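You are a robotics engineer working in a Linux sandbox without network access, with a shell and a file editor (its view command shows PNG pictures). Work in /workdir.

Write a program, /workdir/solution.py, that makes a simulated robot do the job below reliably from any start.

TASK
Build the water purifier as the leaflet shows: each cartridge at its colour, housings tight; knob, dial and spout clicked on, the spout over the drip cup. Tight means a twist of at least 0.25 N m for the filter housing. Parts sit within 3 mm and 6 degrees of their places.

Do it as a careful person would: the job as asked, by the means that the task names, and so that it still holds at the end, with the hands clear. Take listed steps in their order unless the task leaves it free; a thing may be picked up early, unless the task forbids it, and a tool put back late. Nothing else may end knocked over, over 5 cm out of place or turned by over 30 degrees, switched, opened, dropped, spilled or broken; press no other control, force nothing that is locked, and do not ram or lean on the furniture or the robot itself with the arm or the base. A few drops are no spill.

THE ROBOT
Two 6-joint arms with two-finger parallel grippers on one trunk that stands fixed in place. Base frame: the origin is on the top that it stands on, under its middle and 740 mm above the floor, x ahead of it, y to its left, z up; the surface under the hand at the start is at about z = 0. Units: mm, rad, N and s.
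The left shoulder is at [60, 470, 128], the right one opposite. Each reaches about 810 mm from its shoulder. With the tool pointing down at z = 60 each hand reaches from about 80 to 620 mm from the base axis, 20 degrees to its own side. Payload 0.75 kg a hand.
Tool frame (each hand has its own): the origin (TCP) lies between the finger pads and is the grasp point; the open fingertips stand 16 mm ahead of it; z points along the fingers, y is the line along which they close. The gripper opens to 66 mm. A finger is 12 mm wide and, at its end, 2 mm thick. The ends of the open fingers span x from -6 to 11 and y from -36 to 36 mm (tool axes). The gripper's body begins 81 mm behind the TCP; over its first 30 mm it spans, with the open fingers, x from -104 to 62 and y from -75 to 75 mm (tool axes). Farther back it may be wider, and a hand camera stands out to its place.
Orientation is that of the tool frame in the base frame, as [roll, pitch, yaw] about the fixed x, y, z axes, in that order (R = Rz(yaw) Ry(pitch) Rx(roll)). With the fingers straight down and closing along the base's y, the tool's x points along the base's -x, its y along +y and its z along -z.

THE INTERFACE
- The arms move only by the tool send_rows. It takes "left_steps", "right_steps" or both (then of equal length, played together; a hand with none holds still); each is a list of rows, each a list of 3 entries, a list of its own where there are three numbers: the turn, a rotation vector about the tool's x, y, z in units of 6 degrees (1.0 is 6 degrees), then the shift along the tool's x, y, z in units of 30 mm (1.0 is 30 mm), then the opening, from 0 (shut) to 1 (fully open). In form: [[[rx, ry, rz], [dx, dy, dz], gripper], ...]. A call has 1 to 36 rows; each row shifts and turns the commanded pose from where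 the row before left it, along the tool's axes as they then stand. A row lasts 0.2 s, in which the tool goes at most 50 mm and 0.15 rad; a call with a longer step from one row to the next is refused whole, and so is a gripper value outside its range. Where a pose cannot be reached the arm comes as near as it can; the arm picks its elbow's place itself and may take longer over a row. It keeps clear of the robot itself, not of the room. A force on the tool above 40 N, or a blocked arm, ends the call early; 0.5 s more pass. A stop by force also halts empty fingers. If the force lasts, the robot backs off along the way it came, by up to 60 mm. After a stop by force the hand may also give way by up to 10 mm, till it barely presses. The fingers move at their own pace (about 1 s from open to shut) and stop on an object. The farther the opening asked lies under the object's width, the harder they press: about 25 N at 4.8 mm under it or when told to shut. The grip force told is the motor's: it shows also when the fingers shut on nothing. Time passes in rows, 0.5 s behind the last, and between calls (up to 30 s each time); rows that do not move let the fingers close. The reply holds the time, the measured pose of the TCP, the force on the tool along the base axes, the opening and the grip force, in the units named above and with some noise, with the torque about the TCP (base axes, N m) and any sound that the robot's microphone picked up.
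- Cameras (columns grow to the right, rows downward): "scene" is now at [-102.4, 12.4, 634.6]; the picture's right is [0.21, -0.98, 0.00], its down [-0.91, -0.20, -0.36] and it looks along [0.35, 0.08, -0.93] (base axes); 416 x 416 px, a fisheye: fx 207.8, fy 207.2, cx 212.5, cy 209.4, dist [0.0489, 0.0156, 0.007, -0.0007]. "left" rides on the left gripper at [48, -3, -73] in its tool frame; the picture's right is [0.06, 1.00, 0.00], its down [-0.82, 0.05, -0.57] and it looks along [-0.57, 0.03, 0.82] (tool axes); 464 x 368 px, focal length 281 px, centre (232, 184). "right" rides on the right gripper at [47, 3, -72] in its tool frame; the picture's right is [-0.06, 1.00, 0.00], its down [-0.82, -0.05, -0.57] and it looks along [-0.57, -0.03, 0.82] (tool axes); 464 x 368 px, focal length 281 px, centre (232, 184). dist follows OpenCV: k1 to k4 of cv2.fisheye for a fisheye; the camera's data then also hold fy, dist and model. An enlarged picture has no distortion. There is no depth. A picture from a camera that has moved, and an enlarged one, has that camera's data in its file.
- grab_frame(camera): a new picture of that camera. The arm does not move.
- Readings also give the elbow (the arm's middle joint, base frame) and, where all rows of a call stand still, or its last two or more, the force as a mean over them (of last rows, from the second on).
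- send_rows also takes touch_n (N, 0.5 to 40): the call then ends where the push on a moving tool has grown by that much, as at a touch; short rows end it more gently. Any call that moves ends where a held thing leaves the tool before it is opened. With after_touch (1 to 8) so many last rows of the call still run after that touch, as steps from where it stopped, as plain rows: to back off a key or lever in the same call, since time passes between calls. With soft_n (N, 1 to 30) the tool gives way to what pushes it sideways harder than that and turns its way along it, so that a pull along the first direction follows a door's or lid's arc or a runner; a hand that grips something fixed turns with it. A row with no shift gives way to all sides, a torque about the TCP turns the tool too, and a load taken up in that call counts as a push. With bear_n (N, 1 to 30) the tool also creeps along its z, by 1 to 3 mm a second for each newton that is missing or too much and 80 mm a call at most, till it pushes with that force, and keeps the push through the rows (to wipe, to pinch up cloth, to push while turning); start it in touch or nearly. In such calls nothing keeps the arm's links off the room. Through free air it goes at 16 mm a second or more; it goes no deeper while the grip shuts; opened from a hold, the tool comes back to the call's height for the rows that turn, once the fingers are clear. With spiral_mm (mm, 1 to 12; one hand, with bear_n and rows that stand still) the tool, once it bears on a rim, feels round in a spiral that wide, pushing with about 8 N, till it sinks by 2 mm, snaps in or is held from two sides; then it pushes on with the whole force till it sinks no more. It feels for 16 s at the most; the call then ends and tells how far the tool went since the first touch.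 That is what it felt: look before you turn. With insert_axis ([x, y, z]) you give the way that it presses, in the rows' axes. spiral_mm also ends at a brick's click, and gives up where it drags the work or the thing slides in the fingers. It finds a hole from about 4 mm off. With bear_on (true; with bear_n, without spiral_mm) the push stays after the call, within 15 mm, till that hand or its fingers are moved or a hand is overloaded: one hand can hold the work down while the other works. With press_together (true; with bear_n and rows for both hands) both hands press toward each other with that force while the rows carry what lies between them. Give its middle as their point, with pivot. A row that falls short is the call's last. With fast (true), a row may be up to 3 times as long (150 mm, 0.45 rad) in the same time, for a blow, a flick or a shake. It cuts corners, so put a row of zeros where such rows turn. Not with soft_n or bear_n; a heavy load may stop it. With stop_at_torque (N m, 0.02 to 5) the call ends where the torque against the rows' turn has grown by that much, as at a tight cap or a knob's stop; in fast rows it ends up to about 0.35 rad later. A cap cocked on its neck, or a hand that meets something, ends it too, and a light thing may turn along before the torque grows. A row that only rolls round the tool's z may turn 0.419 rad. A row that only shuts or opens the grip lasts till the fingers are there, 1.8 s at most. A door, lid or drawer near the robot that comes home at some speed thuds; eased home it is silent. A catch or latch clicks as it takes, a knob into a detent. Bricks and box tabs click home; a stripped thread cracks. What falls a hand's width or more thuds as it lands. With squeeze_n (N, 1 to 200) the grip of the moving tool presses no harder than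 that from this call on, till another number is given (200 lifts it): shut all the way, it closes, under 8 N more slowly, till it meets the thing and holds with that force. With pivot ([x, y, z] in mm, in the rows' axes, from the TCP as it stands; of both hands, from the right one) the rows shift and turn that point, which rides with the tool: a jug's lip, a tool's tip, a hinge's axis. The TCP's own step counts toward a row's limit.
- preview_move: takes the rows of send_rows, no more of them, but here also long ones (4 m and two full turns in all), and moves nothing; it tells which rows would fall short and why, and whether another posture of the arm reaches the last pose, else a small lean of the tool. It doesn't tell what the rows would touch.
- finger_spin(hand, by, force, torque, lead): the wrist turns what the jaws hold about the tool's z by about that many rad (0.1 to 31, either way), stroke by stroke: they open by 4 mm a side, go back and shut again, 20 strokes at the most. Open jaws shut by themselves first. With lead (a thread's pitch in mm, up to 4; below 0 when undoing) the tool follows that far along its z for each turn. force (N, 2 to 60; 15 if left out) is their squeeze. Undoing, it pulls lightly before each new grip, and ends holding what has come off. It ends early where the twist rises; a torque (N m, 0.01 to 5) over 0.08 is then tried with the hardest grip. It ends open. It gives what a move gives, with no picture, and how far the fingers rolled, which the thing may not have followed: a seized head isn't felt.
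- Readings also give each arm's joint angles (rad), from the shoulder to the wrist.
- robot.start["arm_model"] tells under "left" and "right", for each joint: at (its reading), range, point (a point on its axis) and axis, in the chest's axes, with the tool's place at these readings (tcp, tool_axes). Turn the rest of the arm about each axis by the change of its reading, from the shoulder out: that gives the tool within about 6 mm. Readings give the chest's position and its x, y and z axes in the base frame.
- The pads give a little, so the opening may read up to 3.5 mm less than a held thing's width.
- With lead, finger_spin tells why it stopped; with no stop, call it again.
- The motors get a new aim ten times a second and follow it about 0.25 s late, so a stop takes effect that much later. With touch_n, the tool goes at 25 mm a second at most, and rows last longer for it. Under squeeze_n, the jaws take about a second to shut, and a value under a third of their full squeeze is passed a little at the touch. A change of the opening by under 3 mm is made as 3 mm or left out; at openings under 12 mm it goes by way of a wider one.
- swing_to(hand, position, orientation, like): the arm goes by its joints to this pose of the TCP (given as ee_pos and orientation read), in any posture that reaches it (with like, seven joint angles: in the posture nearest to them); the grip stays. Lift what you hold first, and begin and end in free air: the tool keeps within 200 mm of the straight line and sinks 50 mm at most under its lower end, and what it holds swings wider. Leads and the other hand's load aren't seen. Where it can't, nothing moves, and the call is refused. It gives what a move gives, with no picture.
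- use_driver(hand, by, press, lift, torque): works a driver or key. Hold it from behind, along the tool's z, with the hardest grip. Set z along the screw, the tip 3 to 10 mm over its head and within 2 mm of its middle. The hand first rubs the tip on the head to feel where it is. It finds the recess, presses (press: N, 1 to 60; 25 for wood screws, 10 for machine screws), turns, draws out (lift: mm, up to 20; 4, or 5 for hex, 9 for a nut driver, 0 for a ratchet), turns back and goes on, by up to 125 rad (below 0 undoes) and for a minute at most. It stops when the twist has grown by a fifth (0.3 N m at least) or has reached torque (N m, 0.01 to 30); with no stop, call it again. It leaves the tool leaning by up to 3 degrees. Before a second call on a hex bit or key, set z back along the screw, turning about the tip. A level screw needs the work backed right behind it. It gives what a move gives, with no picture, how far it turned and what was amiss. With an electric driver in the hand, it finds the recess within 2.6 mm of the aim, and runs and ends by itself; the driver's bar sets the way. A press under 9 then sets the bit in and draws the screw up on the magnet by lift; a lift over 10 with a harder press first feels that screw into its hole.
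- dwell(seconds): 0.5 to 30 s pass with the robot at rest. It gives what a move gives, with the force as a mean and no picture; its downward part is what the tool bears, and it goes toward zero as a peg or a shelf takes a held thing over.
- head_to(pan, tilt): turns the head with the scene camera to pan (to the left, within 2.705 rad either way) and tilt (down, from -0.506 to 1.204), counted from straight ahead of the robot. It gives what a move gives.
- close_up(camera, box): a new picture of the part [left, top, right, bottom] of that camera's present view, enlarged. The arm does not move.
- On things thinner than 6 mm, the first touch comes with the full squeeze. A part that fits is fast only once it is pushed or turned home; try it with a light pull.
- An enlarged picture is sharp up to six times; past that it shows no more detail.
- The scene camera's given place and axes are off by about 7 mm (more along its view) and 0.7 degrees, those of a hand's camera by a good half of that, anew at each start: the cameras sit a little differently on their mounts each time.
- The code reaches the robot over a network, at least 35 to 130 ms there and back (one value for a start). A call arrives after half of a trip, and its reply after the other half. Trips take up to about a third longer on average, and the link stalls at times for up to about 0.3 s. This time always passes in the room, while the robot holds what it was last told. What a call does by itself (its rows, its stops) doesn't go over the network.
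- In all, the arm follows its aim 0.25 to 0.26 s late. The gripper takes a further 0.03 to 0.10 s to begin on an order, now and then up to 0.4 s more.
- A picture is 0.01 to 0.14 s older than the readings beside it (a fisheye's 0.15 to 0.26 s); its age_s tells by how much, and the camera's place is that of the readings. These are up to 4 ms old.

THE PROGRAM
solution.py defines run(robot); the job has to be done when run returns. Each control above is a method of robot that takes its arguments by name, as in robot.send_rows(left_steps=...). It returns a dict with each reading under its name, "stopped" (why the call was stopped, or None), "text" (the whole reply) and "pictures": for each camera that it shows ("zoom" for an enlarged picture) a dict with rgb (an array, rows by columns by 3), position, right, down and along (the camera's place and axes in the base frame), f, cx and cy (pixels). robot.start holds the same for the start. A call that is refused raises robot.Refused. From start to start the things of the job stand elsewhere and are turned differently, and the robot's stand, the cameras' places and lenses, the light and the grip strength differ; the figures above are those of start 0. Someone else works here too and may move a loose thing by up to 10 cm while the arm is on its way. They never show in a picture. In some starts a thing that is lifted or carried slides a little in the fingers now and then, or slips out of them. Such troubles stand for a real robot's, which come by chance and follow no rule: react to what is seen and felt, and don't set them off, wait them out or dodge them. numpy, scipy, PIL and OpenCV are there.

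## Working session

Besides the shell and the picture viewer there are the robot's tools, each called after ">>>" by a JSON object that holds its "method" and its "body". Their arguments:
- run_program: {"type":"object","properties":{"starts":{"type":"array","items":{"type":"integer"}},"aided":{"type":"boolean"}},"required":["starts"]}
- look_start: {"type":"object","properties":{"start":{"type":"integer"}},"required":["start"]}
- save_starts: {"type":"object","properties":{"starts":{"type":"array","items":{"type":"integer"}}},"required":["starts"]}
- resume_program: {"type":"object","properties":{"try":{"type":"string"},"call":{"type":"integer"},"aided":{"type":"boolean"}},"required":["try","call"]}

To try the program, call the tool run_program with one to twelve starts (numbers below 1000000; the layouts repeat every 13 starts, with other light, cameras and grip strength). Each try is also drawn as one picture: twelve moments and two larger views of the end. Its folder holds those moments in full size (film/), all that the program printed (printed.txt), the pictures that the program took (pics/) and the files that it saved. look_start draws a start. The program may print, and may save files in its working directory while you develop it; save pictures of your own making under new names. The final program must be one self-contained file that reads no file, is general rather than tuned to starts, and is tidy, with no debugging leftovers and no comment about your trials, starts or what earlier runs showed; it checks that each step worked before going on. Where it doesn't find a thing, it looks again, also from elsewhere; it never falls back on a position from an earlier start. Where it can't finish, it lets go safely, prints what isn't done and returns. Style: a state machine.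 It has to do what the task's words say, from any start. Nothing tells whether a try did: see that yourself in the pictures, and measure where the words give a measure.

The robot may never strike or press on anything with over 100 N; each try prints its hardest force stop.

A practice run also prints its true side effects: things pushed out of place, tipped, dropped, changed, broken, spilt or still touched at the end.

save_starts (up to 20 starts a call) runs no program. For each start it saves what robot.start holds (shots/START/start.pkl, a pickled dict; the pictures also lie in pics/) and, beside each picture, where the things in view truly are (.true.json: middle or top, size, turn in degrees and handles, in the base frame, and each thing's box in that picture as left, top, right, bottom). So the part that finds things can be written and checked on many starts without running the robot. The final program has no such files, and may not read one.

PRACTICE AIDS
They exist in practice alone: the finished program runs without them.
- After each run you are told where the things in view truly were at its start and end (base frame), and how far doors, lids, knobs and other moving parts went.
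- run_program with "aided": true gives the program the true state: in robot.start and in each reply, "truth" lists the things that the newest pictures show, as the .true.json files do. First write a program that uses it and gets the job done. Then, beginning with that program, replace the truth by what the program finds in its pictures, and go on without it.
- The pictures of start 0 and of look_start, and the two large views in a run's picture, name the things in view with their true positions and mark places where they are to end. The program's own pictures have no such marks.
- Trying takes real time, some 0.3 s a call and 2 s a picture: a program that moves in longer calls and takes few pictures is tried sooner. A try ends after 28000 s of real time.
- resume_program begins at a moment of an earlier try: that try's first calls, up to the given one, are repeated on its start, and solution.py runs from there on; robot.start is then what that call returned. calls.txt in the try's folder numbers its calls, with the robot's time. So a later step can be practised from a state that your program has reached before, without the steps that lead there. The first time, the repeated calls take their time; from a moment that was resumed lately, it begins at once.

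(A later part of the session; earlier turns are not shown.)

```bash
cd /workdir/dev; cat src/30_vision.py src/40_arm.py
```

```text
# ------------------------------------------------------------------ vision

def look_up(image, pixels):
    """Bilinear samples of an image at pixel positions of any shape."""
    flat = (pixels.reshape(-1, 2) - 0.5).astype(np.float32)
    padded = np.resize(flat, (-(-len(flat) // 1024), 1024, 2)) if len(flat) else np.zeros((1, 1, 2), np.float32)
    values = cv2.remap(image, padded, None, cv2.INTER_LINEAR, borderMode=cv2.BORDER_CONSTANT)
    return values.reshape((-1,) + image.shape[2:])[:len(flat)].reshape(pixels.shape[:-1] + image.shape[2:])


def blurred(image, sigma):
    return cv2.GaussianBlur(image, (0, 0), sigma)


class View:
    """A pinhole picture, the pose of its camera and a mask of the pixels that show the room."""

    def __init__(self, rgb, f, centre, pose, free=None):
        self.rgb = np.asarray(rgb, np.float32)
        self.f, self.centre, self.pose = f, np.array(centre, float), pose
        self.free = np.ones(self.rgb.shape[:2], np.float32) if free is None else free
        self.free[:3], self.free[-3:], self.free[:, :3], self.free[:, -3:] = 0, 0, 0, 0
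        self.cache = {}

    @property
    def eye(self):
        return self.pose[:3, 3]

    def project(self, points):
        c = (points - self.eye) @ self.pose[:3, :3]
        depth = np.maximum(c[..., 2], 1.0)
        return self.centre + self.f * c[..., :2] / depth[..., None], depth

    def rays(self, pixels):
        flat = (pixels - self.centre) / self.f
        return np.concatenate([flat, np.ones_like(flat[..., :1])], -1) @ self.pose[:3, :3].T

    def shows(self, points):
        return look_up(self.free, self.project(points)[0]) > 0.99

    def cover(self, points, margin):
        """Masks the outline of the points out."""
        pixels = np.clip(self.project(points)[0], -2e4, 2e4)
        hull = cv2.convexHull(pixels.astype(np.int32))
        cv2.fillConvexPoly(self.free, hull, 0)
        cv2.polylines(self.free, [hull], True, 0, 2 * int(margin) + 1)
        self.cache = {}

    def slopes(self, sigma):
        """Per pixel: the colour gradient's energy, its doubled direction (two values),
        the brightness gradient (two values), the brightness, and the energy of mere grain."""
        if sigma not in self.cache:
            soft = blurred(self.rgb, sigma)
            gx, gy = (cv2.Sobel(soft, -1, 1 - i, i, scale=1 / 8) for i in (0, 1))
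            xx, yy, xy = (gx * gx).mean(2), (gy * gy).mean(2), (gx * gy).mean(2)
            grain = 5 * np.percentile((xx + yy)[self.free > 0][::7], 35) + (0.35 / sigma) ** 2
            self.cache[sigma] = (np.dstack([xx + yy, xx - yy, 2 * xy]) * self.free[..., None],
                                 np.dstack([gx.mean(2), gy.mean(2), soft.mean(2)]), grain)
        return self.cache[sigma]

    def directions(self, sigma):
        """Per pixel, whatever the contrast: the edge's doubled and its signed direction."""
        if (sigma, 0) not in self.cache:
            energy, bright, grain = self.slopes(sigma)
            scale = energy[..., :1] + grain
            self.cache[sigma, 0] = np.dstack([energy[..., 1:] / scale,
                                              bright[..., :2] / np.sqrt(scale) * self.free[..., None]])
        return self.cache[sigma, 0]


def in_picture(view, poses, edges):
    """Pixels, depths and unit normals (out of the dark side) of a shape's edges at one or more poses."""
    relative = inverse(view.pose) @ poses
    axes = np.swapaxes(relative[..., :3, :3], -1, -2).astype(np.float32)
    points = edges[:, :3].astype(np.float32) @ axes + relative[..., None, :3, 3].astype(np.float32)
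    depth = np.maximum(points[..., 2:], 1.0)
    flat = points[..., :2] / depth
    along, out = (edges[:, i:i + 3].astype(np.float32) @ axes for i in (3, 6))
    along, out = along[..., :2] - flat * along[..., 2:], out[..., :2] - flat * out[..., 2:]
    normal = unit(np.stack([along[..., 1], -along[..., 0]], -1))
    normal *= np.where((normal * out).sum(-1, keepdims=True) < 0, -1, 1)
    return view.centre + view.f * flat, depth[..., 0], normal


def doubled(normal):
    return np.stack([normal[..., 0] ** 2 - normal[..., 1] ** 2, 2 * normal[..., 0] * normal[..., 1]], -1)


def agreement(view, shape, poses, sigma, count):
    """How well the picture's edges run along the shape's, for many poses at once (at most 1)."""
    poses = poses.copy()
    eyes = np.einsum("nji,nj->ni", poses[:, :3, :3], view.eye - poses[:, :3, 3])
    if shape.round:
        poses[:, :3, :3] = poses[:, :3, :3] @ turn(2, np.arctan2(eyes[:, 1], eyes[:, 0]))
        eyes = np.stack([np.hypot(eyes[:, 0], eyes[:, 1]), 0 * eyes[:, 0], eyes[:, 2]], 1)
    keys = np.round(unit(eyes) * 5).astype(int) @ (1, 16, 256)
    scores = np.zeros(len(poses))
    for key in np.unique(keys):
        members = np.flatnonzero(keys == key)
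        edges = shape.edges(eyes[members].mean(0))
        edges = edges[edges[:, 10] != DARK_LINE]
        shares = np.cumsum(edges[:, 9]) / edges[:, 9].sum()
        edges = edges[np.searchsorted(shares, (np.arange(count) + 0.5) / count)]
        for some in np.array_split(members, 1 + len(members) * count // 200000):
            pixels, _, normal = in_picture(view, poses[some], edges)
            found = look_up(view.directions(sigma), pixels)
            score = (found[..., :2] * doubled(normal)).sum(-1)
            wrong_way = (edges[:, 10] == DARK_INSIDE) & ((found[..., 2:] * normal).sum(-1) < 0)
            scores[some] = np.where(wrong_way, 0, np.maximum(score, -0.2)).mean(1)
    return scores


def best_poses(view, shape, poses, sigma, wanted, apart):
    """The few poses out of many that agree best with the picture, each unlike the better ones."""
    if len(poses) > 3000:
        rough = agreement(view, shape, poses, sigma, 20)
        poses = poses[np.argsort(-rough)[:max(3000, len(poses) // 25)]]
    if not len(poses):
        return []
    poses = poses[np.argsort(-agreement(view, shape, poses, sigma, 100))]
    marks = poses[:, :3, 3:] + poses[:, :3, :3] @ np.diag([0.0 if shape.round else 60.0, 0.0, 60.0])
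    chosen, left = [], np.ones(len(poses), bool)
    while left.any() and len(chosen) < wanted:
        i = np.argmax(left)
        chosen.append(poses[i])
        left &= np.linalg.norm(marks - marks[i], axis=1).max(1) > apart
    return chosen


@dataclass
class Fit:
    """A shape's pose, the shares of its visible edges and of its outline that were found there,
    the share of its edges that is visible, and the information matrix of a step from that pose."""
    pose: np.ndarray
    found: float = 0.0
    outline: float = 0.0
    visible: float = 0.0
    information: np.ndarray = field(default_factory=lambda: np.zeros((6, 6)))


def edge_candidates(view, edges, pixels, normal, reach):
    """For each edge point: the offsets (px) along its normal of the best few edges, and their strengths."""
    energy, bright, grain = view.slopes(1.0)
    step = 0.5 if reach < 8 else 1.0
    offsets = span(reach + 1, step)
    line = pixels[:, None] + offsets[:, None] * normal[:, None]
    found, shade = look_up(energy, line), look_up(bright, line)
    aligned = (found[..., 1:] * doubled(normal)[:, None]).sum(-1)
    height = np.sqrt(np.maximum(found[..., 0] + aligned, 0) / 2)
    strength = np.maximum(aligned, 0) / (found[..., 0] + grain)
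    rising = (shade[..., :2] * normal[:, None]).sum(-1) > 0
    strength[(edges[:, 10:] == DARK_INSIDE) & ~rising] = 0
    thin = edges[:, 10] == DARK_LINE
    height[thin] = -shade[thin, :, 2]
    k = int(2 / step)
    dip = np.roll(shade[thin, :, 2], k, 1) + np.roll(shade[thin, :, 2], -k, 1) - 2 * shade[thin, :, 2]
    strength[thin] = np.maximum(dip, 0) ** 2 / (dip ** 2 + 16 * grain)
    before, here, after = height[:, :-2], height[:, 1:-1], height[:, 2:]
    places = offsets[1:-1] + step * 0.5 * (after - before) / np.maximum(2 * here - before - after, 1e-6)
    strength = (strength[:, 1:-1] * ((here > before) & (here >= after))) ** 2
    contrast = np.where(thin[:, None], 1.0, here) * (strength > 0)
    strength *= (contrast / np.maximum(contrast.max(1, keepdims=True), 1e-6)) ** 0.3
    best = np.argsort(-strength, 1)[:, :5]
    strength = np.take_along_axis(strength, best, 1)
    return np.take_along_axis(places, best, 1) * (strength > 0), strength


def fit_shape(views, shape, pose, spread, reach, blockers=(), expected=None, axes=np.eye(3)):
    """Moves a shape till its edges lie on those of the pictures.

    spread: how far it may turn (three angles) and shift (three lengths) from the expected pose,
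    about and along the given axes. reach: how far off its edges may be at first, in mm."""
    expected = pose if expected is None else expected
    both = np.kron(np.eye(2), axes)
    prior = both @ np.diag(1 / np.square(spread)) @ both.T
    result = Fit(pose)
    for reach in [reach * 0.55 ** i for i in range(int(np.log(max(reach, 0.6) / 0.6) / 0.6) + 1)] + [0.0]:
        measured, total = [], 0.0
        for view in views:
            edges = shape.edges(carry(inverse(pose), view.eye))
            total += edges[:, 9].sum()
            edges = edges[view.shows(carry(pose, edges[:, :3]))]
            for solid in blockers:
                edges = edges[~solid.hides(carry(pose, edges[:, :3]), view.eye, 1.5)]
            if len(edges) < 6:
                continue
            pixels, depth, normal = in_picture(view, pose, edges)
            scale = view.f / np.median(depth)
            width = np.clip(reach * scale / 2, max(0.8, 0.15 * scale), 25)
            places, strength = edge_candidates(view, edges, pixels, normal, 2.5 * width)
            measured.append((view, edges, pixels, normal, places, strength, width, np.hypot(1.0, 0.2 * scale)))
        if not measured:
            return Fit(pose)
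        for _ in range(4):
            information, pull, found, visible = np.zeros((6, 6)), np.zeros(6), np.zeros(2), np.full(2, 1e-9)
            for view, edges, pixels, normal, places, strength, width, noise in measured:
                points = carry(pose, edges[:, :3])
                now, depth = view.project(points)
                misses = places - ((now - pixels) * normal).sum(1, keepdims=True)
                belief = strength * np.exp(-0.5 * (misses / width) ** 2)
                sure = belief.sum(1) / (belief.sum(1) + 0.15)
                miss = (belief * misses).sum(1) / (belief.sum(1) + 1e-9)
                lean = -((now - view.centre) * normal).sum(1, keepdims=True)
                slope = np.hstack([normal * view.f, lean]) / depth[:, None] @ view.pose[:3, :3].T
                jacobian = np.hstack([np.cross(points - pose[:3, 3], slope), slope])
                weighted = jacobian.T * (edges[:, 9] * sure / max(noise, width / 2) ** 2)
                information += weighted @ jacobian
                pull += weighted @ miss
                weights = np.array([edges[:, 9], edges[:, 9] == 1])
                found += weights @ np.minimum(belief.max(1) / 0.5, 1)
                visible += weights.sum(1)
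            pose = nudged(pose, np.linalg.solve(information + prior, pull + prior @ step_between(pose, expected)))
        result = Fit(pose, *(found / visible), visible[0] / total, information)
    return result


def seek_shape(views, shape, poses, spread, blockers=(), axes=np.eye(3), likely=()):
    """The fit of a shape near one of many poses; near a likely one unless its outline lies clearly better elsewhere."""
    fits = [fit_shape(views, shape, guess, spread, 2.5, blockers, axes=axes)
            for guess in [*likely, *best_poses(views[0], shape, poses, 1.0, 10, 2.5)]]
    say('   seek', ' '.join('%.2f' % fit.outline for fit in fits))  #dev
    return fits[np.argmax([0.8 * fit.outline + 0.2 * fit.found + 0.1 * (i < len(likely)) for i, fit in enumerate(fits)])]


# -------------------------------------------------------------------- arms

UPPER_ARM, ELBOW_BEND = np.hypot(300, 59.55), np.arctan2(59.55, 300)
FOREARM, HAND = 300.0, 199.7
FULL_OPENING = 66.0
WAIST_LIMIT = 1.34  # farther inward the shoulder meets the trunk
TOOL_IN_LINK = np.array([[0.0, 0, 1], [0, 1, 0], [-1, 0, 0]])
POINTING_DOWN = np.diag([-1.0, 1, -1])
PINCH = np.array([3.0, 0.0, 16.0])  # the middle between the fingertips, in the tool's frame
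# By how much (rad) each joint stays behind its aim.
SAG, SAG_PER_MM = np.array([0, 4, -10, 0, 0, 0]) / 1000, np.array([0, -5e-5, 0, 0, 0, 0])
FRICTION = np.array([4.6, 10, 7, 3, 3, 4]) / 1000
STIFFNESS = np.array([43, 265, 227, 78, 37, 10.4]) * 1000  # of the joints, in N mm / rad


class Trouble(Exception):
    """A step did not work; the state machine decides what to try next."""


def tool_axes(bearing, lean):
    """Fingers level with each other, pointing down and leaning toward the bearing."""
    return turn(2, bearing) @ turn(1, -np.asarray(lean, float)) @ POINTING_DOWN


def hand_points(opening):
    """Points on the hand's surface in the tool's frame; the fingers come first."""
    fingers = []
    for z, back, front, inner, outer in ((16, -2, 8.5, 0, 2), (6, -6, 11, 0.5, 6.5), (-6, -10, 14, 1, 11),
                                         (-20, -15, 18, 2, 16), (-34, -21, 22, 3, 21), (-48, -26, 27, 3, 24),
                                         (-64, -22, 22, 3, 24)):
        fingers += [(x, side * (opening / 2 + y), z) for side in (-1, 1) for x in (back, (back + front) / 2, front)
                    for y in (inner, outer)]
    bar = grid((-21, 1, 23), np.linspace(-75, 75, 9), (-72, -102))
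    camera = grid((26, 42, 62), (-9, 9), (-71, -92))
    block = [(x, y, z) for x, z in ((-36, -80), (-62, -103), (-78, -96), (-95, -89), (-113, -118), (-72, -137))
             for y in (-22, 0, 22)]
    wrist = [(33 * np.cos(a), 33 * np.sin(a), z) for z in (-125, -160, -195, -225) for a in np.arange(6) * 60 * DEG]
    return np.concatenate([fingers, bar, camera, block, wrist])


class Arm:
    """One arm with its camera. Joints and poses are the true ones unless named as read or aimed."""

    def __init__(self, rig, side):
        self.rig, self.side = rig, side
        start = rig.reading
        model = start["arm_model"][side]
        self.sign = np.sign(model["axis"][0][2])
        self.shoulder = self.told_shoulder = np.add(model["point"][1], start["chest position"])
        self.limits = np.delete(model["range"], 2, 0)
        self.limits[0] = np.clip(self.limits[0], -2.0, WAIST_LIMIT)
        self.offsets = np.zeros(6)
        picture = start["pictures"][side]
        self.told_mount = inverse(self.read_pose) @ camera_pose(picture)
        self.mount = self.told_mount
        self.focal = picture["f"]
        self.size = np.array(picture["rgb"].shape[1::-1])
        self.jaw = 1.0
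        self.aim = self.read_joints
        self.aim_known = False
        self.drift, self.friction = np.zeros(6), FRICTION

    # kinematics

    def links(self, q):
        """The elbow, the wrist and the tool's pose."""
        q = np.moveaxis(np.asarray(q, float), -1, 0)
        waist = turn(2, self.sign * q[0])
        elbow = self.shoulder + (waist @ turn(1, q[1] + ELBOW_BEND))[..., 2] * UPPER_ARM
        forearm = waist @ turn(1, q[1] + q[2] - np.pi / 2)
        wrist = elbow + forearm[..., 0] * FOREARM
        hand = forearm @ turn(0, self.sign * q[3]) @ turn(1, q[4]) @ turn(0, self.sign * q[5])
        return elbow, wrist, pose_of(hand @ TOOL_IN_LINK, wrist + hand[..., 0] * HAND)

    def forward(self, q):
        return self.links(q)[2]

    def told(self, q):
        """The tool's pose as the robot reckons it from read joints."""
        return shifted(self.forward(q), self.told_shoulder - self.shoulder)

    def solve(self, pose):
        """Joints for tool poses, and how much room (rad) they leave to every limit; below 0: out of reach."""
        d = pose[..., :3, 3] - pose[..., :3, 2] * HAND - self.shoulder
        reach = np.linalg.norm(d, axis=-1)
        waist = np.arctan2(d[..., 1], d[..., 0])
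        raised = np.arccos(np.clip((UPPER_ARM ** 2 + reach ** 2 - FOREARM ** 2) / (2 * UPPER_ARM * reach), -1, 1))
        bent = np.arccos(np.clip((reach ** 2 - UPPER_ARM ** 2 - FOREARM ** 2) / (2 * UPPER_ARM * FOREARM), -1, 1))
        shoulder = np.arctan2(np.hypot(d[..., 0], d[..., 1]), d[..., 2]) - raised - ELBOW_BEND
        elbow = bent + ELBOW_BEND
        forearm = turn(2, waist) @ turn(1, shoulder + elbow - np.pi / 2)
        m = np.swapaxes(forearm, -1, -2) @ pose[..., :3, :3] @ TOOL_IN_LINK.T
        q = np.stack([self.sign * waist, shoulder, elbow, self.sign * np.arctan2(m[..., 1, 0], -m[..., 2, 0]),
                      np.arccos(np.clip(m[..., 0, 0], -1, 1)), self.sign * np.arctan2(m[..., 0, 1], m[..., 0, 2])], -1)
        read = q - self.offsets
        room = np.minimum(read - self.limits[:, 0], self.limits[:, 1] - read).min(-1) - 0.04
        return q, np.min([room, bent - 0.2, np.minimum(q, read)[..., 4] - 0.2, 2.4 - np.abs(q[..., 3])], 0)

    def joint_step(self, q, pose, target):
        """The small change of joints that moves the tool from the pose to the target."""
        scale = np.array([150, 150, 150, 1, 1, 1])
        here = self.forward(q)
        slopes = np.stack([step_between(here, t) for t in self.forward(q + 1e-5 * np.eye(6))], 1) * 1e5
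        slopes *= scale[:, None]
        return np.linalg.solve(slopes.T @ slopes + 100 * np.eye(6), slopes.T @ (step_between(pose, target) * scale))

    def levers(self, q, point):
        """How far a point of the tool moves with each joint (3 x 6, mm / rad)."""
        return ((self.forward(q + 1e-5 * np.eye(6)) - self.forward(q))[:, :3] @ np.r_[point, 1]).T * 1e5

    def pushing(self, pose, force):
        """The joints to aim at for the fingertips to push with a force, if something holds them at the pose."""
        q = self.solve(pose)[0]
        return q + force @ self.levers(q, PINCH) / STIFFNESS

    def outline(self):
        """Sets of points whose hulls hold the arm."""
        elbow, wrist, tool = self.links(self.joints)
        cube = grid(*[(-42, 42)] * 3)
        return [np.vstack([self.shoulder + cube, elbow + cube]), np.vstack([elbow + cube, wrist + cube]),
                carry(tool, hand_points(self.opening))]

    # readings

    def reads(self, name):
        return self.rig.reading[f"{self.side}_{name}"]

    @property
    def read_pose(self):
        return pose_of(Rotation.from_euler("xyz", self.reads("orientation")).as_matrix(), self.reads("ee_pos"))

    @property
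    def read_joints(self):
        q = np.delete(self.reads("joint angles"), 2)
        return q + self.joint_step(q, self.told(q), self.read_pose)

    @property
    def joints(self):
        return self.read_joints + self.offsets

    @property
    def pose(self):
        return self.forward(self.joints)

    @property
    def opening(self):
        return self.reads("grip_width")

    # motion

    def lag(self, q, way):
        """How far the aim must lead joints that move in the given ways, against weight and friction."""
        lever = np.linalg.norm(self.links(q)[1][:2] - self.shoulder[:2])
        return SAG + lever * SAG_PER_MM + self.friction * way + self.drift

    def send(self, rows, **options):
        """Plays rows. Returns why they were stopped, or None."""
        self.rig.take(self.rig.robot.send_rows(**{f"{self.side}_steps": rows}, **options))
        reply = self.rig.reading
        return reply["stopped"] or ("out of reach" if "out of reach" in reply["text"] else None)

    def rest(self):
        """Aims the joints afresh at where they stand, after a call that left the aim unknown."""
        self.aim = self.read_joints
        aim = self.aim + self.lag(self.aim, 0)
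        pose = self.told(aim)
        try:
            self.rig.take(self.rig.robot.swing_to(
                hand=self.side, position=pose[:3, 3].tolist(), like=np.insert(aim, 2, 0).tolist(),
                orientation=Rotation.from_matrix(pose[:3, :3]).as_euler("xyz").tolist()))
            self.aim, self.aim_known = aim, True
        except self.rig.robot.Refused:
            self.aim_known = False

    def press(self, force, seconds=1.6, **options):
        """Bears straight down."""
        rows = [[[0, 0, 0], [0, 0, 0], self.jaw]] * int(seconds / 0.2)
        stopped = self.send(rows, bear_n=force, insert_axis=(-UP @ self.pose[:3, :3]).tolist(), **options)
        self.rest()
        return stopped

    def follow(self, path, free=True, relax=True, **options):
        """Plays a path of joints, one row each, and takes the aim's lead back at its end if it is to relax.
        A move through free air also tells how the aim has drifted. Returns why it was stopped, or None."""
        start = last = self.read_joints
        way, aims = np.zeros(6), [self.aim]
        for i, q in enumerate(np.asarray(path) - self.offsets):
            moves = np.abs(q - last) > 7e-4
            way, last = np.where(moves, np.sign(q - last), way), np.where(moves, q, last)
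            self.drift = self.drift * (0.87 if i else 1)
            aims.append(last + self.lag(last, way))
        if relax:
            aims += [aims[-1]] * 2 + [last + self.lag(last, 0)]
        rows = []
        poses = self.forward(aims)
        for before, after in zip(poses, poses[1:]):
            step = step_between(np.eye(4), inverse(before) @ after)
            parts = int(max(np.linalg.norm(step[:3]) / 0.145, np.linalg.norm(step[3:]) / 48)) + 1
            for i in range(parts):
                shift = rotation(-step[:3] * i / parts) @ step[3:] / parts
                rows.append([(step[:3] / parts / (6 * DEG)).tolist(), (shift / 30).tolist(), self.jaw])
        for some in np.array_split(np.arange(len(rows)), -(-len(rows) // 36)):
            stopped = self.send([rows[i] for i in some], **options)
            if stopped:
                self.rest()
                return stopped
        self.aim = aims[-1]
        note(self, last, way)  #dev
        if free:
            now = self.read_joints
            went = np.where(way != 0, way, np.sign(now - start) * (np.abs(now - start) > 0.0015))
            miss = np.clip(last - now + self.friction * (way - went) / 2, -0.012, 0.012)
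            self.drift = self.drift + 0.7 * miss * np.abs(went)
            self.friction = np.clip(self.friction + 0.04 * miss * way, 0.6 * FRICTION, 1.4 * FRICTION)
        return None

    def line(self, target, speed):
        """Joints along the straight way to a tool pose, a row's travel apart."""
        start = self.pose
        step = step_between(start, target)
        count = int(max(np.linalg.norm(step[3:]) / (speed * 0.2), np.linalg.norm(step[:3]) / 0.08)) + 1
        path, room = self.solve(nudged(start, np.arange(1, count + 1)[:, None] / count * step))
        if room.min() < -0.17 or np.abs(np.diff([self.joints, *path], axis=0)).max() > 0.8:
            raise Trouble("a straight move leaves the arm's reach")
        return path

    def glide(self, target, speed=80, **options):
        stopped = self.follow(self.line(target, speed), **options)
        if stopped:
            raise Trouble(f"the {self.side} arm was stopped: {stopped}")

    def settle(self, target, within, point=PINCH, upright=1.0, tries=8):
        """Works against the joints' friction till a point of the tool is where the target has it.
        upright tells how much a miss in height counts."""
        for _ in range(tries + 1):
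            q = self.joints
            miss = carry(target, point) - carry(self.pose, point)
            askew = np.linalg.norm(step_between(self.pose, target)[:3]) > 0.015
            if np.linalg.norm(miss * (1, 1, upright)) < within and not askew or _ == tries:
                return np.linalg.norm(miss)
            step = self.joint_step(q, self.pose, target)
            if not askew:
                slopes = self.levers(q, point).T[:3]
                step = np.r_[np.linalg.solve(slopes @ slopes.T + 400 * np.eye(3), slopes @ miss), 0, 0, 0]
                step[np.abs(step) < 8e-4] = 0
            stopped = self.follow([q + step], relax=False)
            if stopped:
                raise Trouble(f"the {self.side} arm was stopped: {stopped}")

    def travel(self, corners):
        """Runs through a list of joints, easing in and out."""
        corners = np.array(corners)
        dense = np.concatenate([np.linspace(a, b, 25, endpoint=False) for a, b in zip(corners, corners[1:])]
                               + [corners[-1:]])
        poses = self.forward(dense)
        shift = np.linalg.norm(np.diff(poses[:, :3, 3], axis=0), axis=1) / 42
        spin = Rotation.from_matrix(np.swapaxes(poses[:-1, :3, :3], 1, 2) @ poses[1:, :3, :3]).magnitude() / 0.13
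        clock = np.r_[0, np.cumsum(np.max([shift, spin, np.abs(np.diff(dense, axis=0)).max(1) / 0.17], 0))]
        pace = np.ones(int(clock[-1]) + 3)
        pace[[0, -1]], pace[[1, -2]] = 0.3, np.minimum(pace[[1, -2]], 0.7)
        ticks = np.cumsum(pace) / pace.sum() * clock[-1]
        stopped = self.follow(np.stack([np.interp(ticks, clock, joint) for joint in dense.T], 1))
        if stopped:
            raise Trouble(f"the {self.side} arm was stopped: {stopped}")

    def set_jaw(self, opening, squeeze=200):
        self.jaw = float(np.clip(opening / FULL_OPENING, 0, 1))
        self.send([[[0, 0, 0], [0, 0, 0], self.jaw]], squeeze_n=squeeze)

    # pictures

    def look(self, around=None, zoom=1.0):
        """A picture of the hand camera with the fingers masked; enlarged around a point if asked."""
        if around is None or zoom <= 1:
            picture = self.rig.robot.grab_frame(camera=self.side)["pictures"][self.side]
        else:
            c = carry(inverse(self.pose @ self.mount), around)
            half = self.size / 2 / zoom
            middle = np.clip(self.size / 2 + self.focal * c[:2] / max(c[2], 1), half, self.size - half)
            window = np.round(np.r_[middle - half, middle + half]).astype(int).tolist()
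            picture = self.rig.robot.close_up(camera=self.side, box=window)["pictures"]["zoom"]
        read = camera_pose(picture) @ inverse(self.told_mount)
        self.rig.take({f"{self.side}_ee_pos": read[:3, 3],
                       f"{self.side}_orientation": Rotation.from_matrix(read[:3, :3]).as_euler("xyz")})
        pose = self.pose
        view = View(picture["rgb"], picture["f"], (picture["cx"], picture["cy"]), pose @ self.mount)
        for hull in Fingers(self.opening).hulls():
            view.cover(carry(pose, hull), 3 + view.f / 140)
        return view


def camera_pose(picture):
    axes = np.stack([picture["right"], picture["down"], picture["along"]], 1)
    return pose_of(Rotation.from_matrix(axes).as_matrix(), picture["position"])


class Rig:
    """The robot and its newest readings."""

    def __init__(self, robot):
        self.robot = robot
        self.reading = dict(robot.start)
        self.sounds = []
        self.arms = [Arm(self, side) for side in ("left", "right")]

    def take(self, reply):
        self.reading.update(reply)
        for line in reply.get("text", "").splitlines():
            if line.startswith("heard:"):
                self.sounds += line[6:].replace(",", " ").split()
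```

```bash
cd /workdir/dev; cat src/50_planning.py src/55_bench.py
```

```text
# ---------------------------------------------------------------- planning

TIP_POINTS, FINGER_POINTS = 24, 84  # so many of the hand's points lie on the fingertips and on the fingers
BACK_OFF = 60.0  # along the fingers, before a grasp and after a release
HOVER = 10.0  # under a part that waits over its place
LIFT = 25.0  # off the table
HOOK_TILT = 7 * DEG


def clearance(points, solids, limit=26.0):
    """The least distance of each set of points (..., n, 3) from the solids, up to the limit."""
    flat = points.reshape(-1, 3)
    least = np.full(len(flat), float(limit))
    x, y, z = np.ascontiguousarray(flat.T, np.float32)
    for solid in solids:
        reach = np.abs(solid.pose[:3, :3]) @ np.r_[solid.half[:1], solid.half[-2:]] + limit
        low, high = np.float32([solid.pose[:3, 3] - reach, solid.pose[:3, 3] + reach])
        near = np.flatnonzero((z < high[2]) & (x > low[0]) & (x < high[0]) & (y > low[1]) & (y < high[1]))
        if len(near):
            least[near] = np.minimum(least[near], solid.distance(flat[near]))
    return least.reshape(points.shape[:-1]).min(-1)


def surface_points(shape):
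    """Points over the outside of a shape's cylinders."""
    points = []
    for solid in shape.solids:
        radius, half = solid.half
        rings = grid(np.arange(10) * 36 * DEG, np.linspace(-half, half, 2 + int(half / 10)))
        points.append(carry(solid.pose, np.c_[radius * np.cos(rings[:, 0]), radius * np.sin(rings[:, 0]), rings[:, 1]]))
    return np.concatenate(points)


def spread_over(poses, points):
    return points @ np.swapaxes(poses[..., :3, :3], -1, -2) + poses[..., None, :3, 3]


def arm_clearance(arm, q, points, solids, limit=26.0):
    """Room of the hand's points and of the arm's links from the solids and the table."""
    elbow, wrist, tool = arm.links(q)
    hand = spread_over(tool, points)
    links = elbow[..., None, :] + np.linspace(0, 1, 8)[:, None] * (wrist - elbow)[..., None, :]
    return np.min([clearance(hand, solids, limit), hand[..., 2].min(-1), clearance(links, solids, limit + 38) - 38], 0)


def plan_path(arm, goal, points, solids, margin=35.0):
    """Corners of a way through joint space that keeps a margin, except near its own ends."""
    start = arm.joints
    ends = np.array([start, goal])
    end_room = arm_clearance(arm, ends, points, solids, margin + 5)
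    end_points = spread_over(arm.forward(ends), points[::12])
    random = np.random.default_rng(0)

    def is_free(a, b):
        q = np.linspace(a, b, 3 + int(np.abs(b - a) @ (45, 45, 30, 16, 16, 9)))
        spots = spread_over(arm.forward(q), points[::12])
        gone = np.linalg.norm(spots[:, None] - end_points, axis=-1).max(-1)
        needed = np.minimum(margin, (end_room - 3 + 0.25 * np.maximum(gone - 20, 0)).min(1))
        return np.all(arm_clearance(arm, q, points, solids, margin + 5) >= needed)

    def raised(q, up, back):
        pose = arm.forward(q)
        inward = unit((arm.shoulder - pose[:3, 3]) * (1, 1, 0))
        lifted, room = arm.solve(shifted(pose, up * UP + back * inward))
        return lifted if room > 0 and np.abs(lifted - q).max() < 1.2 else q - np.array([0, up / 520, 0, 0, 0, 0])

    if is_free(start, goal):
        return [start, goal]
    lifts = [(0, 0), (50, 0), (100, 0), (100, 50), (160, 0), (170, 70), (240, 50), (300, 100)]
    exits = [[(up, q) for up, back in lifts for q in [raised(end, up, back)] if not up or is_free(end, q)]
             for end in ends]
    for _, a, b in sorted(((i + j, a, b) for i, a in exits[0] for j, b in exits[1]), key=lambda way: way[0]):
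        if is_free(a, b):
            return [start, a, b, goal]
    trees = [[[end, q] for _, q in found] for end, found in zip(ends, exits)]
    for attempt in range(500):
        grown, other = trees[attempt % 2], trees[1 - attempt % 2]
        branch = grown[random.integers(len(grown))]
        q = branch[-1] + random.normal((0, -0.1, 0, 0, 0, 0), (0.15, 0.15, 0.2, 0.2, 0.25, 0.4))
        if arm.solve(arm.forward(q))[1] < 0 or q[4] < 0.2 or not is_free(branch[-1], q):
            continue
        grown.append(branch + [q])
        for far in sorted(other, key=lambda way: way[-1][1])[:2]:
            if is_free(q, far[-1]):
                way = grown[-1] + far[::-1]
                return way[::-1] if attempt % 2 else way
    if margin > 12:
        return plan_path(arm, goal, points, solids, margin / 2)
    raise Trouble("no free way for the arm")


def spread_for(kind, letting_go=False):
    """The opening with which the fingers come to a part or leave it."""
    return min(kind.width + (10 if kind.wall or letting_go else 20), FULL_OPENING)


def pinches(kind, hold):
    """Tool poses in a part's own frame for one way to take it, and their leans."""
    slim = hold.past == 0
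    leans = np.array([0, 8, 16, 24, 31, 37, 43, 48] + ([] if slim else [56, 65, 75, 85, 95])) * DEG
    bearings, leans, aside, rolls = grid(np.arange(hold.sides) * 2 * np.pi / hold.sides, np.r_[leans, -leans[1:]],
                                         np.unique([-kind.wall, kind.wall]), span(0.41 * bool(hold.out), 0.2)).T
    axes = turn(0, rolls) @ tool_axes(bearings, leans)
    pads = PINCH - hold.past * UP + slim * 2.75 * np.sign(leans)[:, None] * X_AXIS + aside[:, None] * Y_AXIS
    heights = hold.height + slim * 2.5 * np.abs(np.sin(leans))
    return pose_of(axes, heights[:, None] * UP + hold.out * X_AXIS - (axes @ pads[..., None])[..., 0]), np.abs(leans)


@cache
def grasps_of(kind):
    """The tool poses in a part's own frame that keep the hand clear of the part, what each costs,
    and whether it is firm enough to push with."""
    found, solids = [], kind.shape.solids
    for hold in kind.holds:
        grasps, leans = pinches(kind, hold)
        fits = clearance(spread_over(grasps, hand_points(kind.width)[FINGER_POINTS:]), solids) > 8
        if kind is SWAN_NECK:
            for distance in np.arange(0, BACK_OFF, 8):
                fits &= clearance(spread_over(backed(grasps, distance), hand_points(spread_for(kind))), solids) > 6
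            flat = np.abs(grasps[:, 0, 1]) < 0.01
            for opening in (kind.width, kind.width + 12):
                fits &= flat | (clearance(spread_over(grasps, hand_points(opening)), solids[2:]) > 8)
        costs = hold.cost + (3.0 if kind.wall else 0.6) * leans[fits]
        found.append((grasps[fits], costs, np.full(len(costs), not hold.out)))
    return [np.concatenate(column) for column in zip(*found)]


def backed(tool, distance=BACK_OFF):
    return shifted(tool, -distance * tool[..., :3, 2])


def stance_quality(arm, tools, rise, opening, solids):
    """How well the arm can stand at tool poses, come to them along the fingers and rise from
    them: from 0 to 2, or minus infinity if it cannot."""
    ways = np.stack([tools, backed(tools), shifted(tools, rise * UP), backed(tools, BACK_OFF / 2),
                     shifted(tools, rise / 2 * UP)], 1)
    q, room = arm.solve(ways)
    room = room.min(1)
    able = (room > 0) & (np.ptp(q, axis=1).max(1) < 1.0)
    quality = np.full(len(tools), -np.inf)
    if able.any():
        points = hand_points(opening)
        tips = spread_over(shifted(tools[able], 6 * UP), points[:TIP_POINTS])
        tips = np.minimum(clearance(tips, solids), tips[..., 2].min(-1))
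        rest = arm_clearance(arm, q[able], points[TIP_POINTS:], solids).min(1)
        twist = np.abs(q[able, 0, 3]) * 0.15 + np.abs(q[able, 0, 5]) * 0.05 + np.abs(tools[able, 2, 1])
        quality[able] = np.where((tips > 4) & (rest > 5),
                                 np.minimum(room[able] / 0.3, 1) ** 0.5 + np.minimum(rest / 25, 1) - twist, -np.inf)
    return quality


def hooked(grasps, tilt):
    """Grasps of a ring, turned about its held wall so that its free side dips."""
    wall = (grasps @ np.r_[PINCH, 1])[..., :3] * (1, 1, 0)
    axes = rotation(np.cross(unit(wall), UP) * tilt)
    return pose_of(axes, wall - (axes @ wall[..., None])[..., 0]) @ grasps


# ------------------------------------------------------------------- bench

SPIN_STEP = 7.5 * DEG  # between the tool's poses along a screwing stroke
PITCH = 4.0
LOOSE = 62.0  # the opening at which the fingers go back round a housing
DETOUR = 0.4  # the merit that a stop on the way costs


def alike(shape, pose):
    """The poses that look the same and do as well as this one."""
    if shape in (RING, CARTRIDGE):
        return [pose, pose @ pose_of(turn(0, np.pi), UP * shape.height)][:1 if pose[2, 2] > 0.9 else 2]
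    return [pose]


@dataclass
class Move:
    """One carrying of a part: the hand, the tool's poses at both ends, and where the part goes."""
    arm: Arm
    take: np.ndarray
    put: np.ndarray
    merit: float
    goal: np.ndarray = None
    final: bool = False


class Bench:
    """What is known of the table and of the things on it."""

    def __init__(self, arms, base):
        self.arms, self.base = arms, base
        self.parts = leaflet_steps()
        self.stands = {}  # the poses of the rings' board and of the spout's block
        self.fixtures = [box((-150, -50, 0), (25, 50, 700)), cylinder(62, 0, 20)]
        self.fixtures += [cylinder(118, 0, 20, arm.told_shoulder[:2]) for arm in arms]
        self.fixtures += [cylinder(70, 0, 160, arm.told_shoulder[:2]) for arm in arms]

    def solids(self, *without):
        solids = [solid.placed(pose) for shape, pose in [(BASE, self.base), *self.stands.items()]
                  for solid in shape.solids]
        return solids + self.fixtures + [solid for part in self.parts
                                         if part.pose is not None and part not in without for solid in part.solids]

    def floor(self, spots):
        """The height of the top on which a thing would lie at each of the spots."""
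        heights = np.zeros(len(spots))
        for shape, pose, height in ((BASE, self.base, DECK), (RING_BOARD, self.stands.get(RING_BOARD), RIBS)):
            if pose is not None:
                heights[(np.abs((spots - pose[:2, 3]) @ pose[:2, :2]) < shape.half).all(1)] = height
        return heights

    def move_base(self, base):
        for part in self.parts:
            if part.home:
                part.pose = base @ inverse(self.base) @ part.pose
        self.base = base

    def entry(self, part, pose):
        """How far a part at this pose has to rise to come off what it sits on."""
        seats = [(self.base @ other.seat)[:3, 3] - pose[:3, 3] for other in self.parts if other.kind is part.kind]
        heights = [seat[2] + part.kind.entry for seat in seats if np.linalg.norm(seat[:2]) < 12]
        if part.kind is SWAN_NECK and pose[2, 2] > 0.9:
            heights.append(PEG_TOP - pose[2, 3])
        return max(heights + [0.0])

    def supply(self, part):
        """The loose parts whose places are known and that would do for this one; itself if it blocks its seat."""
        if part.pose is not None and self.entry(part, part.pose):
            return [part]
        return [other for other in self.parts if other.kind is part.kind and other.colour is part.colour
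                and not other.home and other.pose is not None]

    def stances(self, arm, part, pose, grasps, letting_go):
        """For each grasp of a part at a pose: the best tool pose and its quality."""
        entry, spins = self.entry(part, pose), np.eye(4)[None]
        if part.kind.shape.round:
            spins = pose_of(turn(2, np.arctan2(pose[2, 1], pose[2, 0]) + np.arange(0, 360, 6) * DEG))
        ways = [grasps, hooked(grasps, HOOK_TILT)] if part.kind.wall and entry else [grasps]
        tools = pose @ spins @ np.array(ways)[:, :, None]
        quality = stance_quality(arm, tools.reshape(-1, 4, 4), max(entry + HOVER, LIFT),
                                 spread_for(part.kind, letting_go), self.solids(part)).reshape(tools.shape[:3]).min(0)
        return tools[0, np.arange(len(grasps)), quality.argmax(1)], quality.max(1)

    def options(self, part, pose, letting_go=False):
        return [self.stances(arm, part, pose, grasps_of(part.kind)[0], letting_go) for arm in self.arms]

    def best_move(self, kind, takes, puts):
        moves = []
        for arm, (take, a), (put, b) in zip(self.arms, takes, puts):
            merit = np.minimum(a, b) + 0.2 * np.maximum(a, b) - grasps_of(kind)[1]
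            i = merit.argmax()
            moves.append(Move(arm, take[i], put[i], merit[i]))
        return max(moves, key=lambda move: move.merit)

    def free_spots(self, part):
        """Poses in which the part could stand on the table for a change of hand or of grasp."""
        spots = grid(np.arange(190, 520, 20.0), np.arange(-460, 461, 20.0))
        column = np.concatenate([np.repeat(spots[:, None], 2, 1), np.tile([[[5], [60]]], (len(spots), 1, 1))], -1)
        room = clearance(column, self.solids(part), 110) - part.kind.shape.radius
        chosen = []
        for i in np.argsort(np.abs(spots[:, 1]) / 8 - room):
            if room[i] > 22 and all(np.linalg.norm(spots[i] - other) > 75 for other in chosen):
                chosen.append(spots[i])
        turns = [0] if part.kind.shape.round else np.arange(0, 360, 60) * DEG
        return [pose_of(turn(2, angle), (*spot, 0)) for spot in chosen[:14] for angle in turns]

    def stops(self, part):
        """Where a part can wait on its way. The spout cannot stand, but it can swivel loosely on its stub."""
        if part.kind is not SWAN_NECK:
            return self.free_spots(part)
        return [self.base @ part.seat @ pose_of(turn(2, angle * DEG), 3 * UP) for angle in range(-45, 226, 15)]

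    def plan(self, part):
        """The next carrying of a part: to its seat if a hand can do that well, else to a stop on the best way."""
        kind, seat = part.kind, self.base @ part.seat
        sources = [(other, pose, self.options(other, pose))
                   for other in self.supply(part) for pose in alike(kind.shape, other.pose)]
        puts = [[(tools, np.where(grasps_of(kind)[2], quality, -np.inf))
                 for tools, quality in self.options(part, shifted(seat, UP * kind.drop), True)]]
        goals, onward = [seat], np.array([np.inf])
        if max(self.best_move(kind, takes, puts[0]).merit for _, _, takes in sources) < 0.8:
            goals += self.stops(part)
            puts += [self.options(part, stop) for stop in goals[1:]]
            merits = np.array([[self.best_move(kind, a, b).merit for b in puts] for a in puts[1:]])
            onward = np.r_[np.inf, np.full(len(merits), -np.inf)]
            for _ in range(3 * bool(len(merits))):
                onward[1:] = (np.minimum(merits, onward) - DETOUR * (np.arange(len(goals)) > 0)).max(1)
        ways = [(min(move.merit, onward[i]) - DETOUR * (i > 0), move, i, other, pose)
                for other, pose, takes in sources for i, there in enumerate(puts)
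                for move in [self.best_move(kind, takes, there)]]
        merit, move, i, other, pose = max(ways, key=lambda way: way[0] + 0.01 * max(way[1].merit, -9))
        if merit == -np.inf:
            raise Trouble(f"no hand can bring the {part.name} to its place")
        other.pose, other.tumbled, part.tumbled = part.pose, part.tumbled, other.tumbled
        part.pose, move.goal, move.final = pose, goals[i], i == 0
        return move

    def adapt(self, move, part, grip):
        """Fits the end of a move to how the part sits in the fingers. Returns whether that can be done."""
        pose = shifted(move.goal, UP * part.kind.drop * move.final)
        (put,), (move.merit,) = self.stances(move.arm, part, pose, inverse(grip)[None], letting_go=True)
        if move.merit > -np.inf:
            move.put = put
        return move.merit > -np.inf or angle_between(move.put[:3, :3] @ grip[:3, 2], pose[:3, 2]) < 5 * DEG

    def plan_rest(self, part, arm, grip):
        """A way to stand a part that a hand holds on the table."""
        moves = [Move(arm, arm.pose, arm.pose, 0.0, spot) for spot in self.stops(part)]
        moves = [move for move in moves if self.adapt(move, part, grip) and move.merit > -np.inf]
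        if not moves:
            raise Trouble(f"there is no place to set the {part.name} down")
        return max(moves, key=lambda move: move.merit - np.linalg.norm(move.put[:3, 3] - arm.pose[:3, 3]) / 500)

    def plan_stroke(self, part):
        """The hand and the row of tool poses that turn a housing farthest, as upright as they can."""
        seat = self.base @ part.seat
        solids = self.solids(part)
        top = seat[:3, 3] + UP * (BOWL.drop + HOUSING.height)
        bearings = -np.arange(0, 4 * np.pi, SPIN_STEP)
        points = hand_points(LOOSE)
        ways = []
        for lean, depth in grid(np.array([0, 4, -4, 8, -8, 13, -13, 20, -20]) * DEG, (14, 26, 38, 50, 60)):
            tools = pose_of(tool_axes(bearings, lean), top - depth * UP)
            for arm in self.arms:
                q, room = arm.solve(tools)
                able = (room > 0) & (np.abs(q[:, 5] - arm.offsets[5]) < 2.9)
                if not able.any():
                    continue
                able &= arm_clearance(arm, arm.solve(shifted(tools, -BOWL.drop * UP))[0], points, solids) > 5
                able &= clearance(spread_over(tools, points[FINGER_POINTS:]),
                                  [cylinder(27, 0, top[2], top[:2])]) > 7
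                joined = able[:-1] & able[1:] & (np.abs(np.diff(q, axis=0)).max(1) < 0.4)
                enters = arm.solve(shifted(tools, UP * (depth + 25)))[1] > -0.1
                for first in np.flatnonzero(able[:len(tools) // 2]):
                    count = np.argmin(np.r_[joined[first:first + 36], False])
                    merit = np.log(count + 0.01) - 5 * abs(lean) - depth / 80 + min(room[first], 0.2)
                    ways.append((merit, arm, tools[first:first + count + 1]))
        merit, arm, stroke = max(ways, key=lambda way: way[0], default=(0, None, []))
        if len(stroke) < 5:
            raise Trouble(f"no hand can turn the {part.name}")
        return arm, stroke
```

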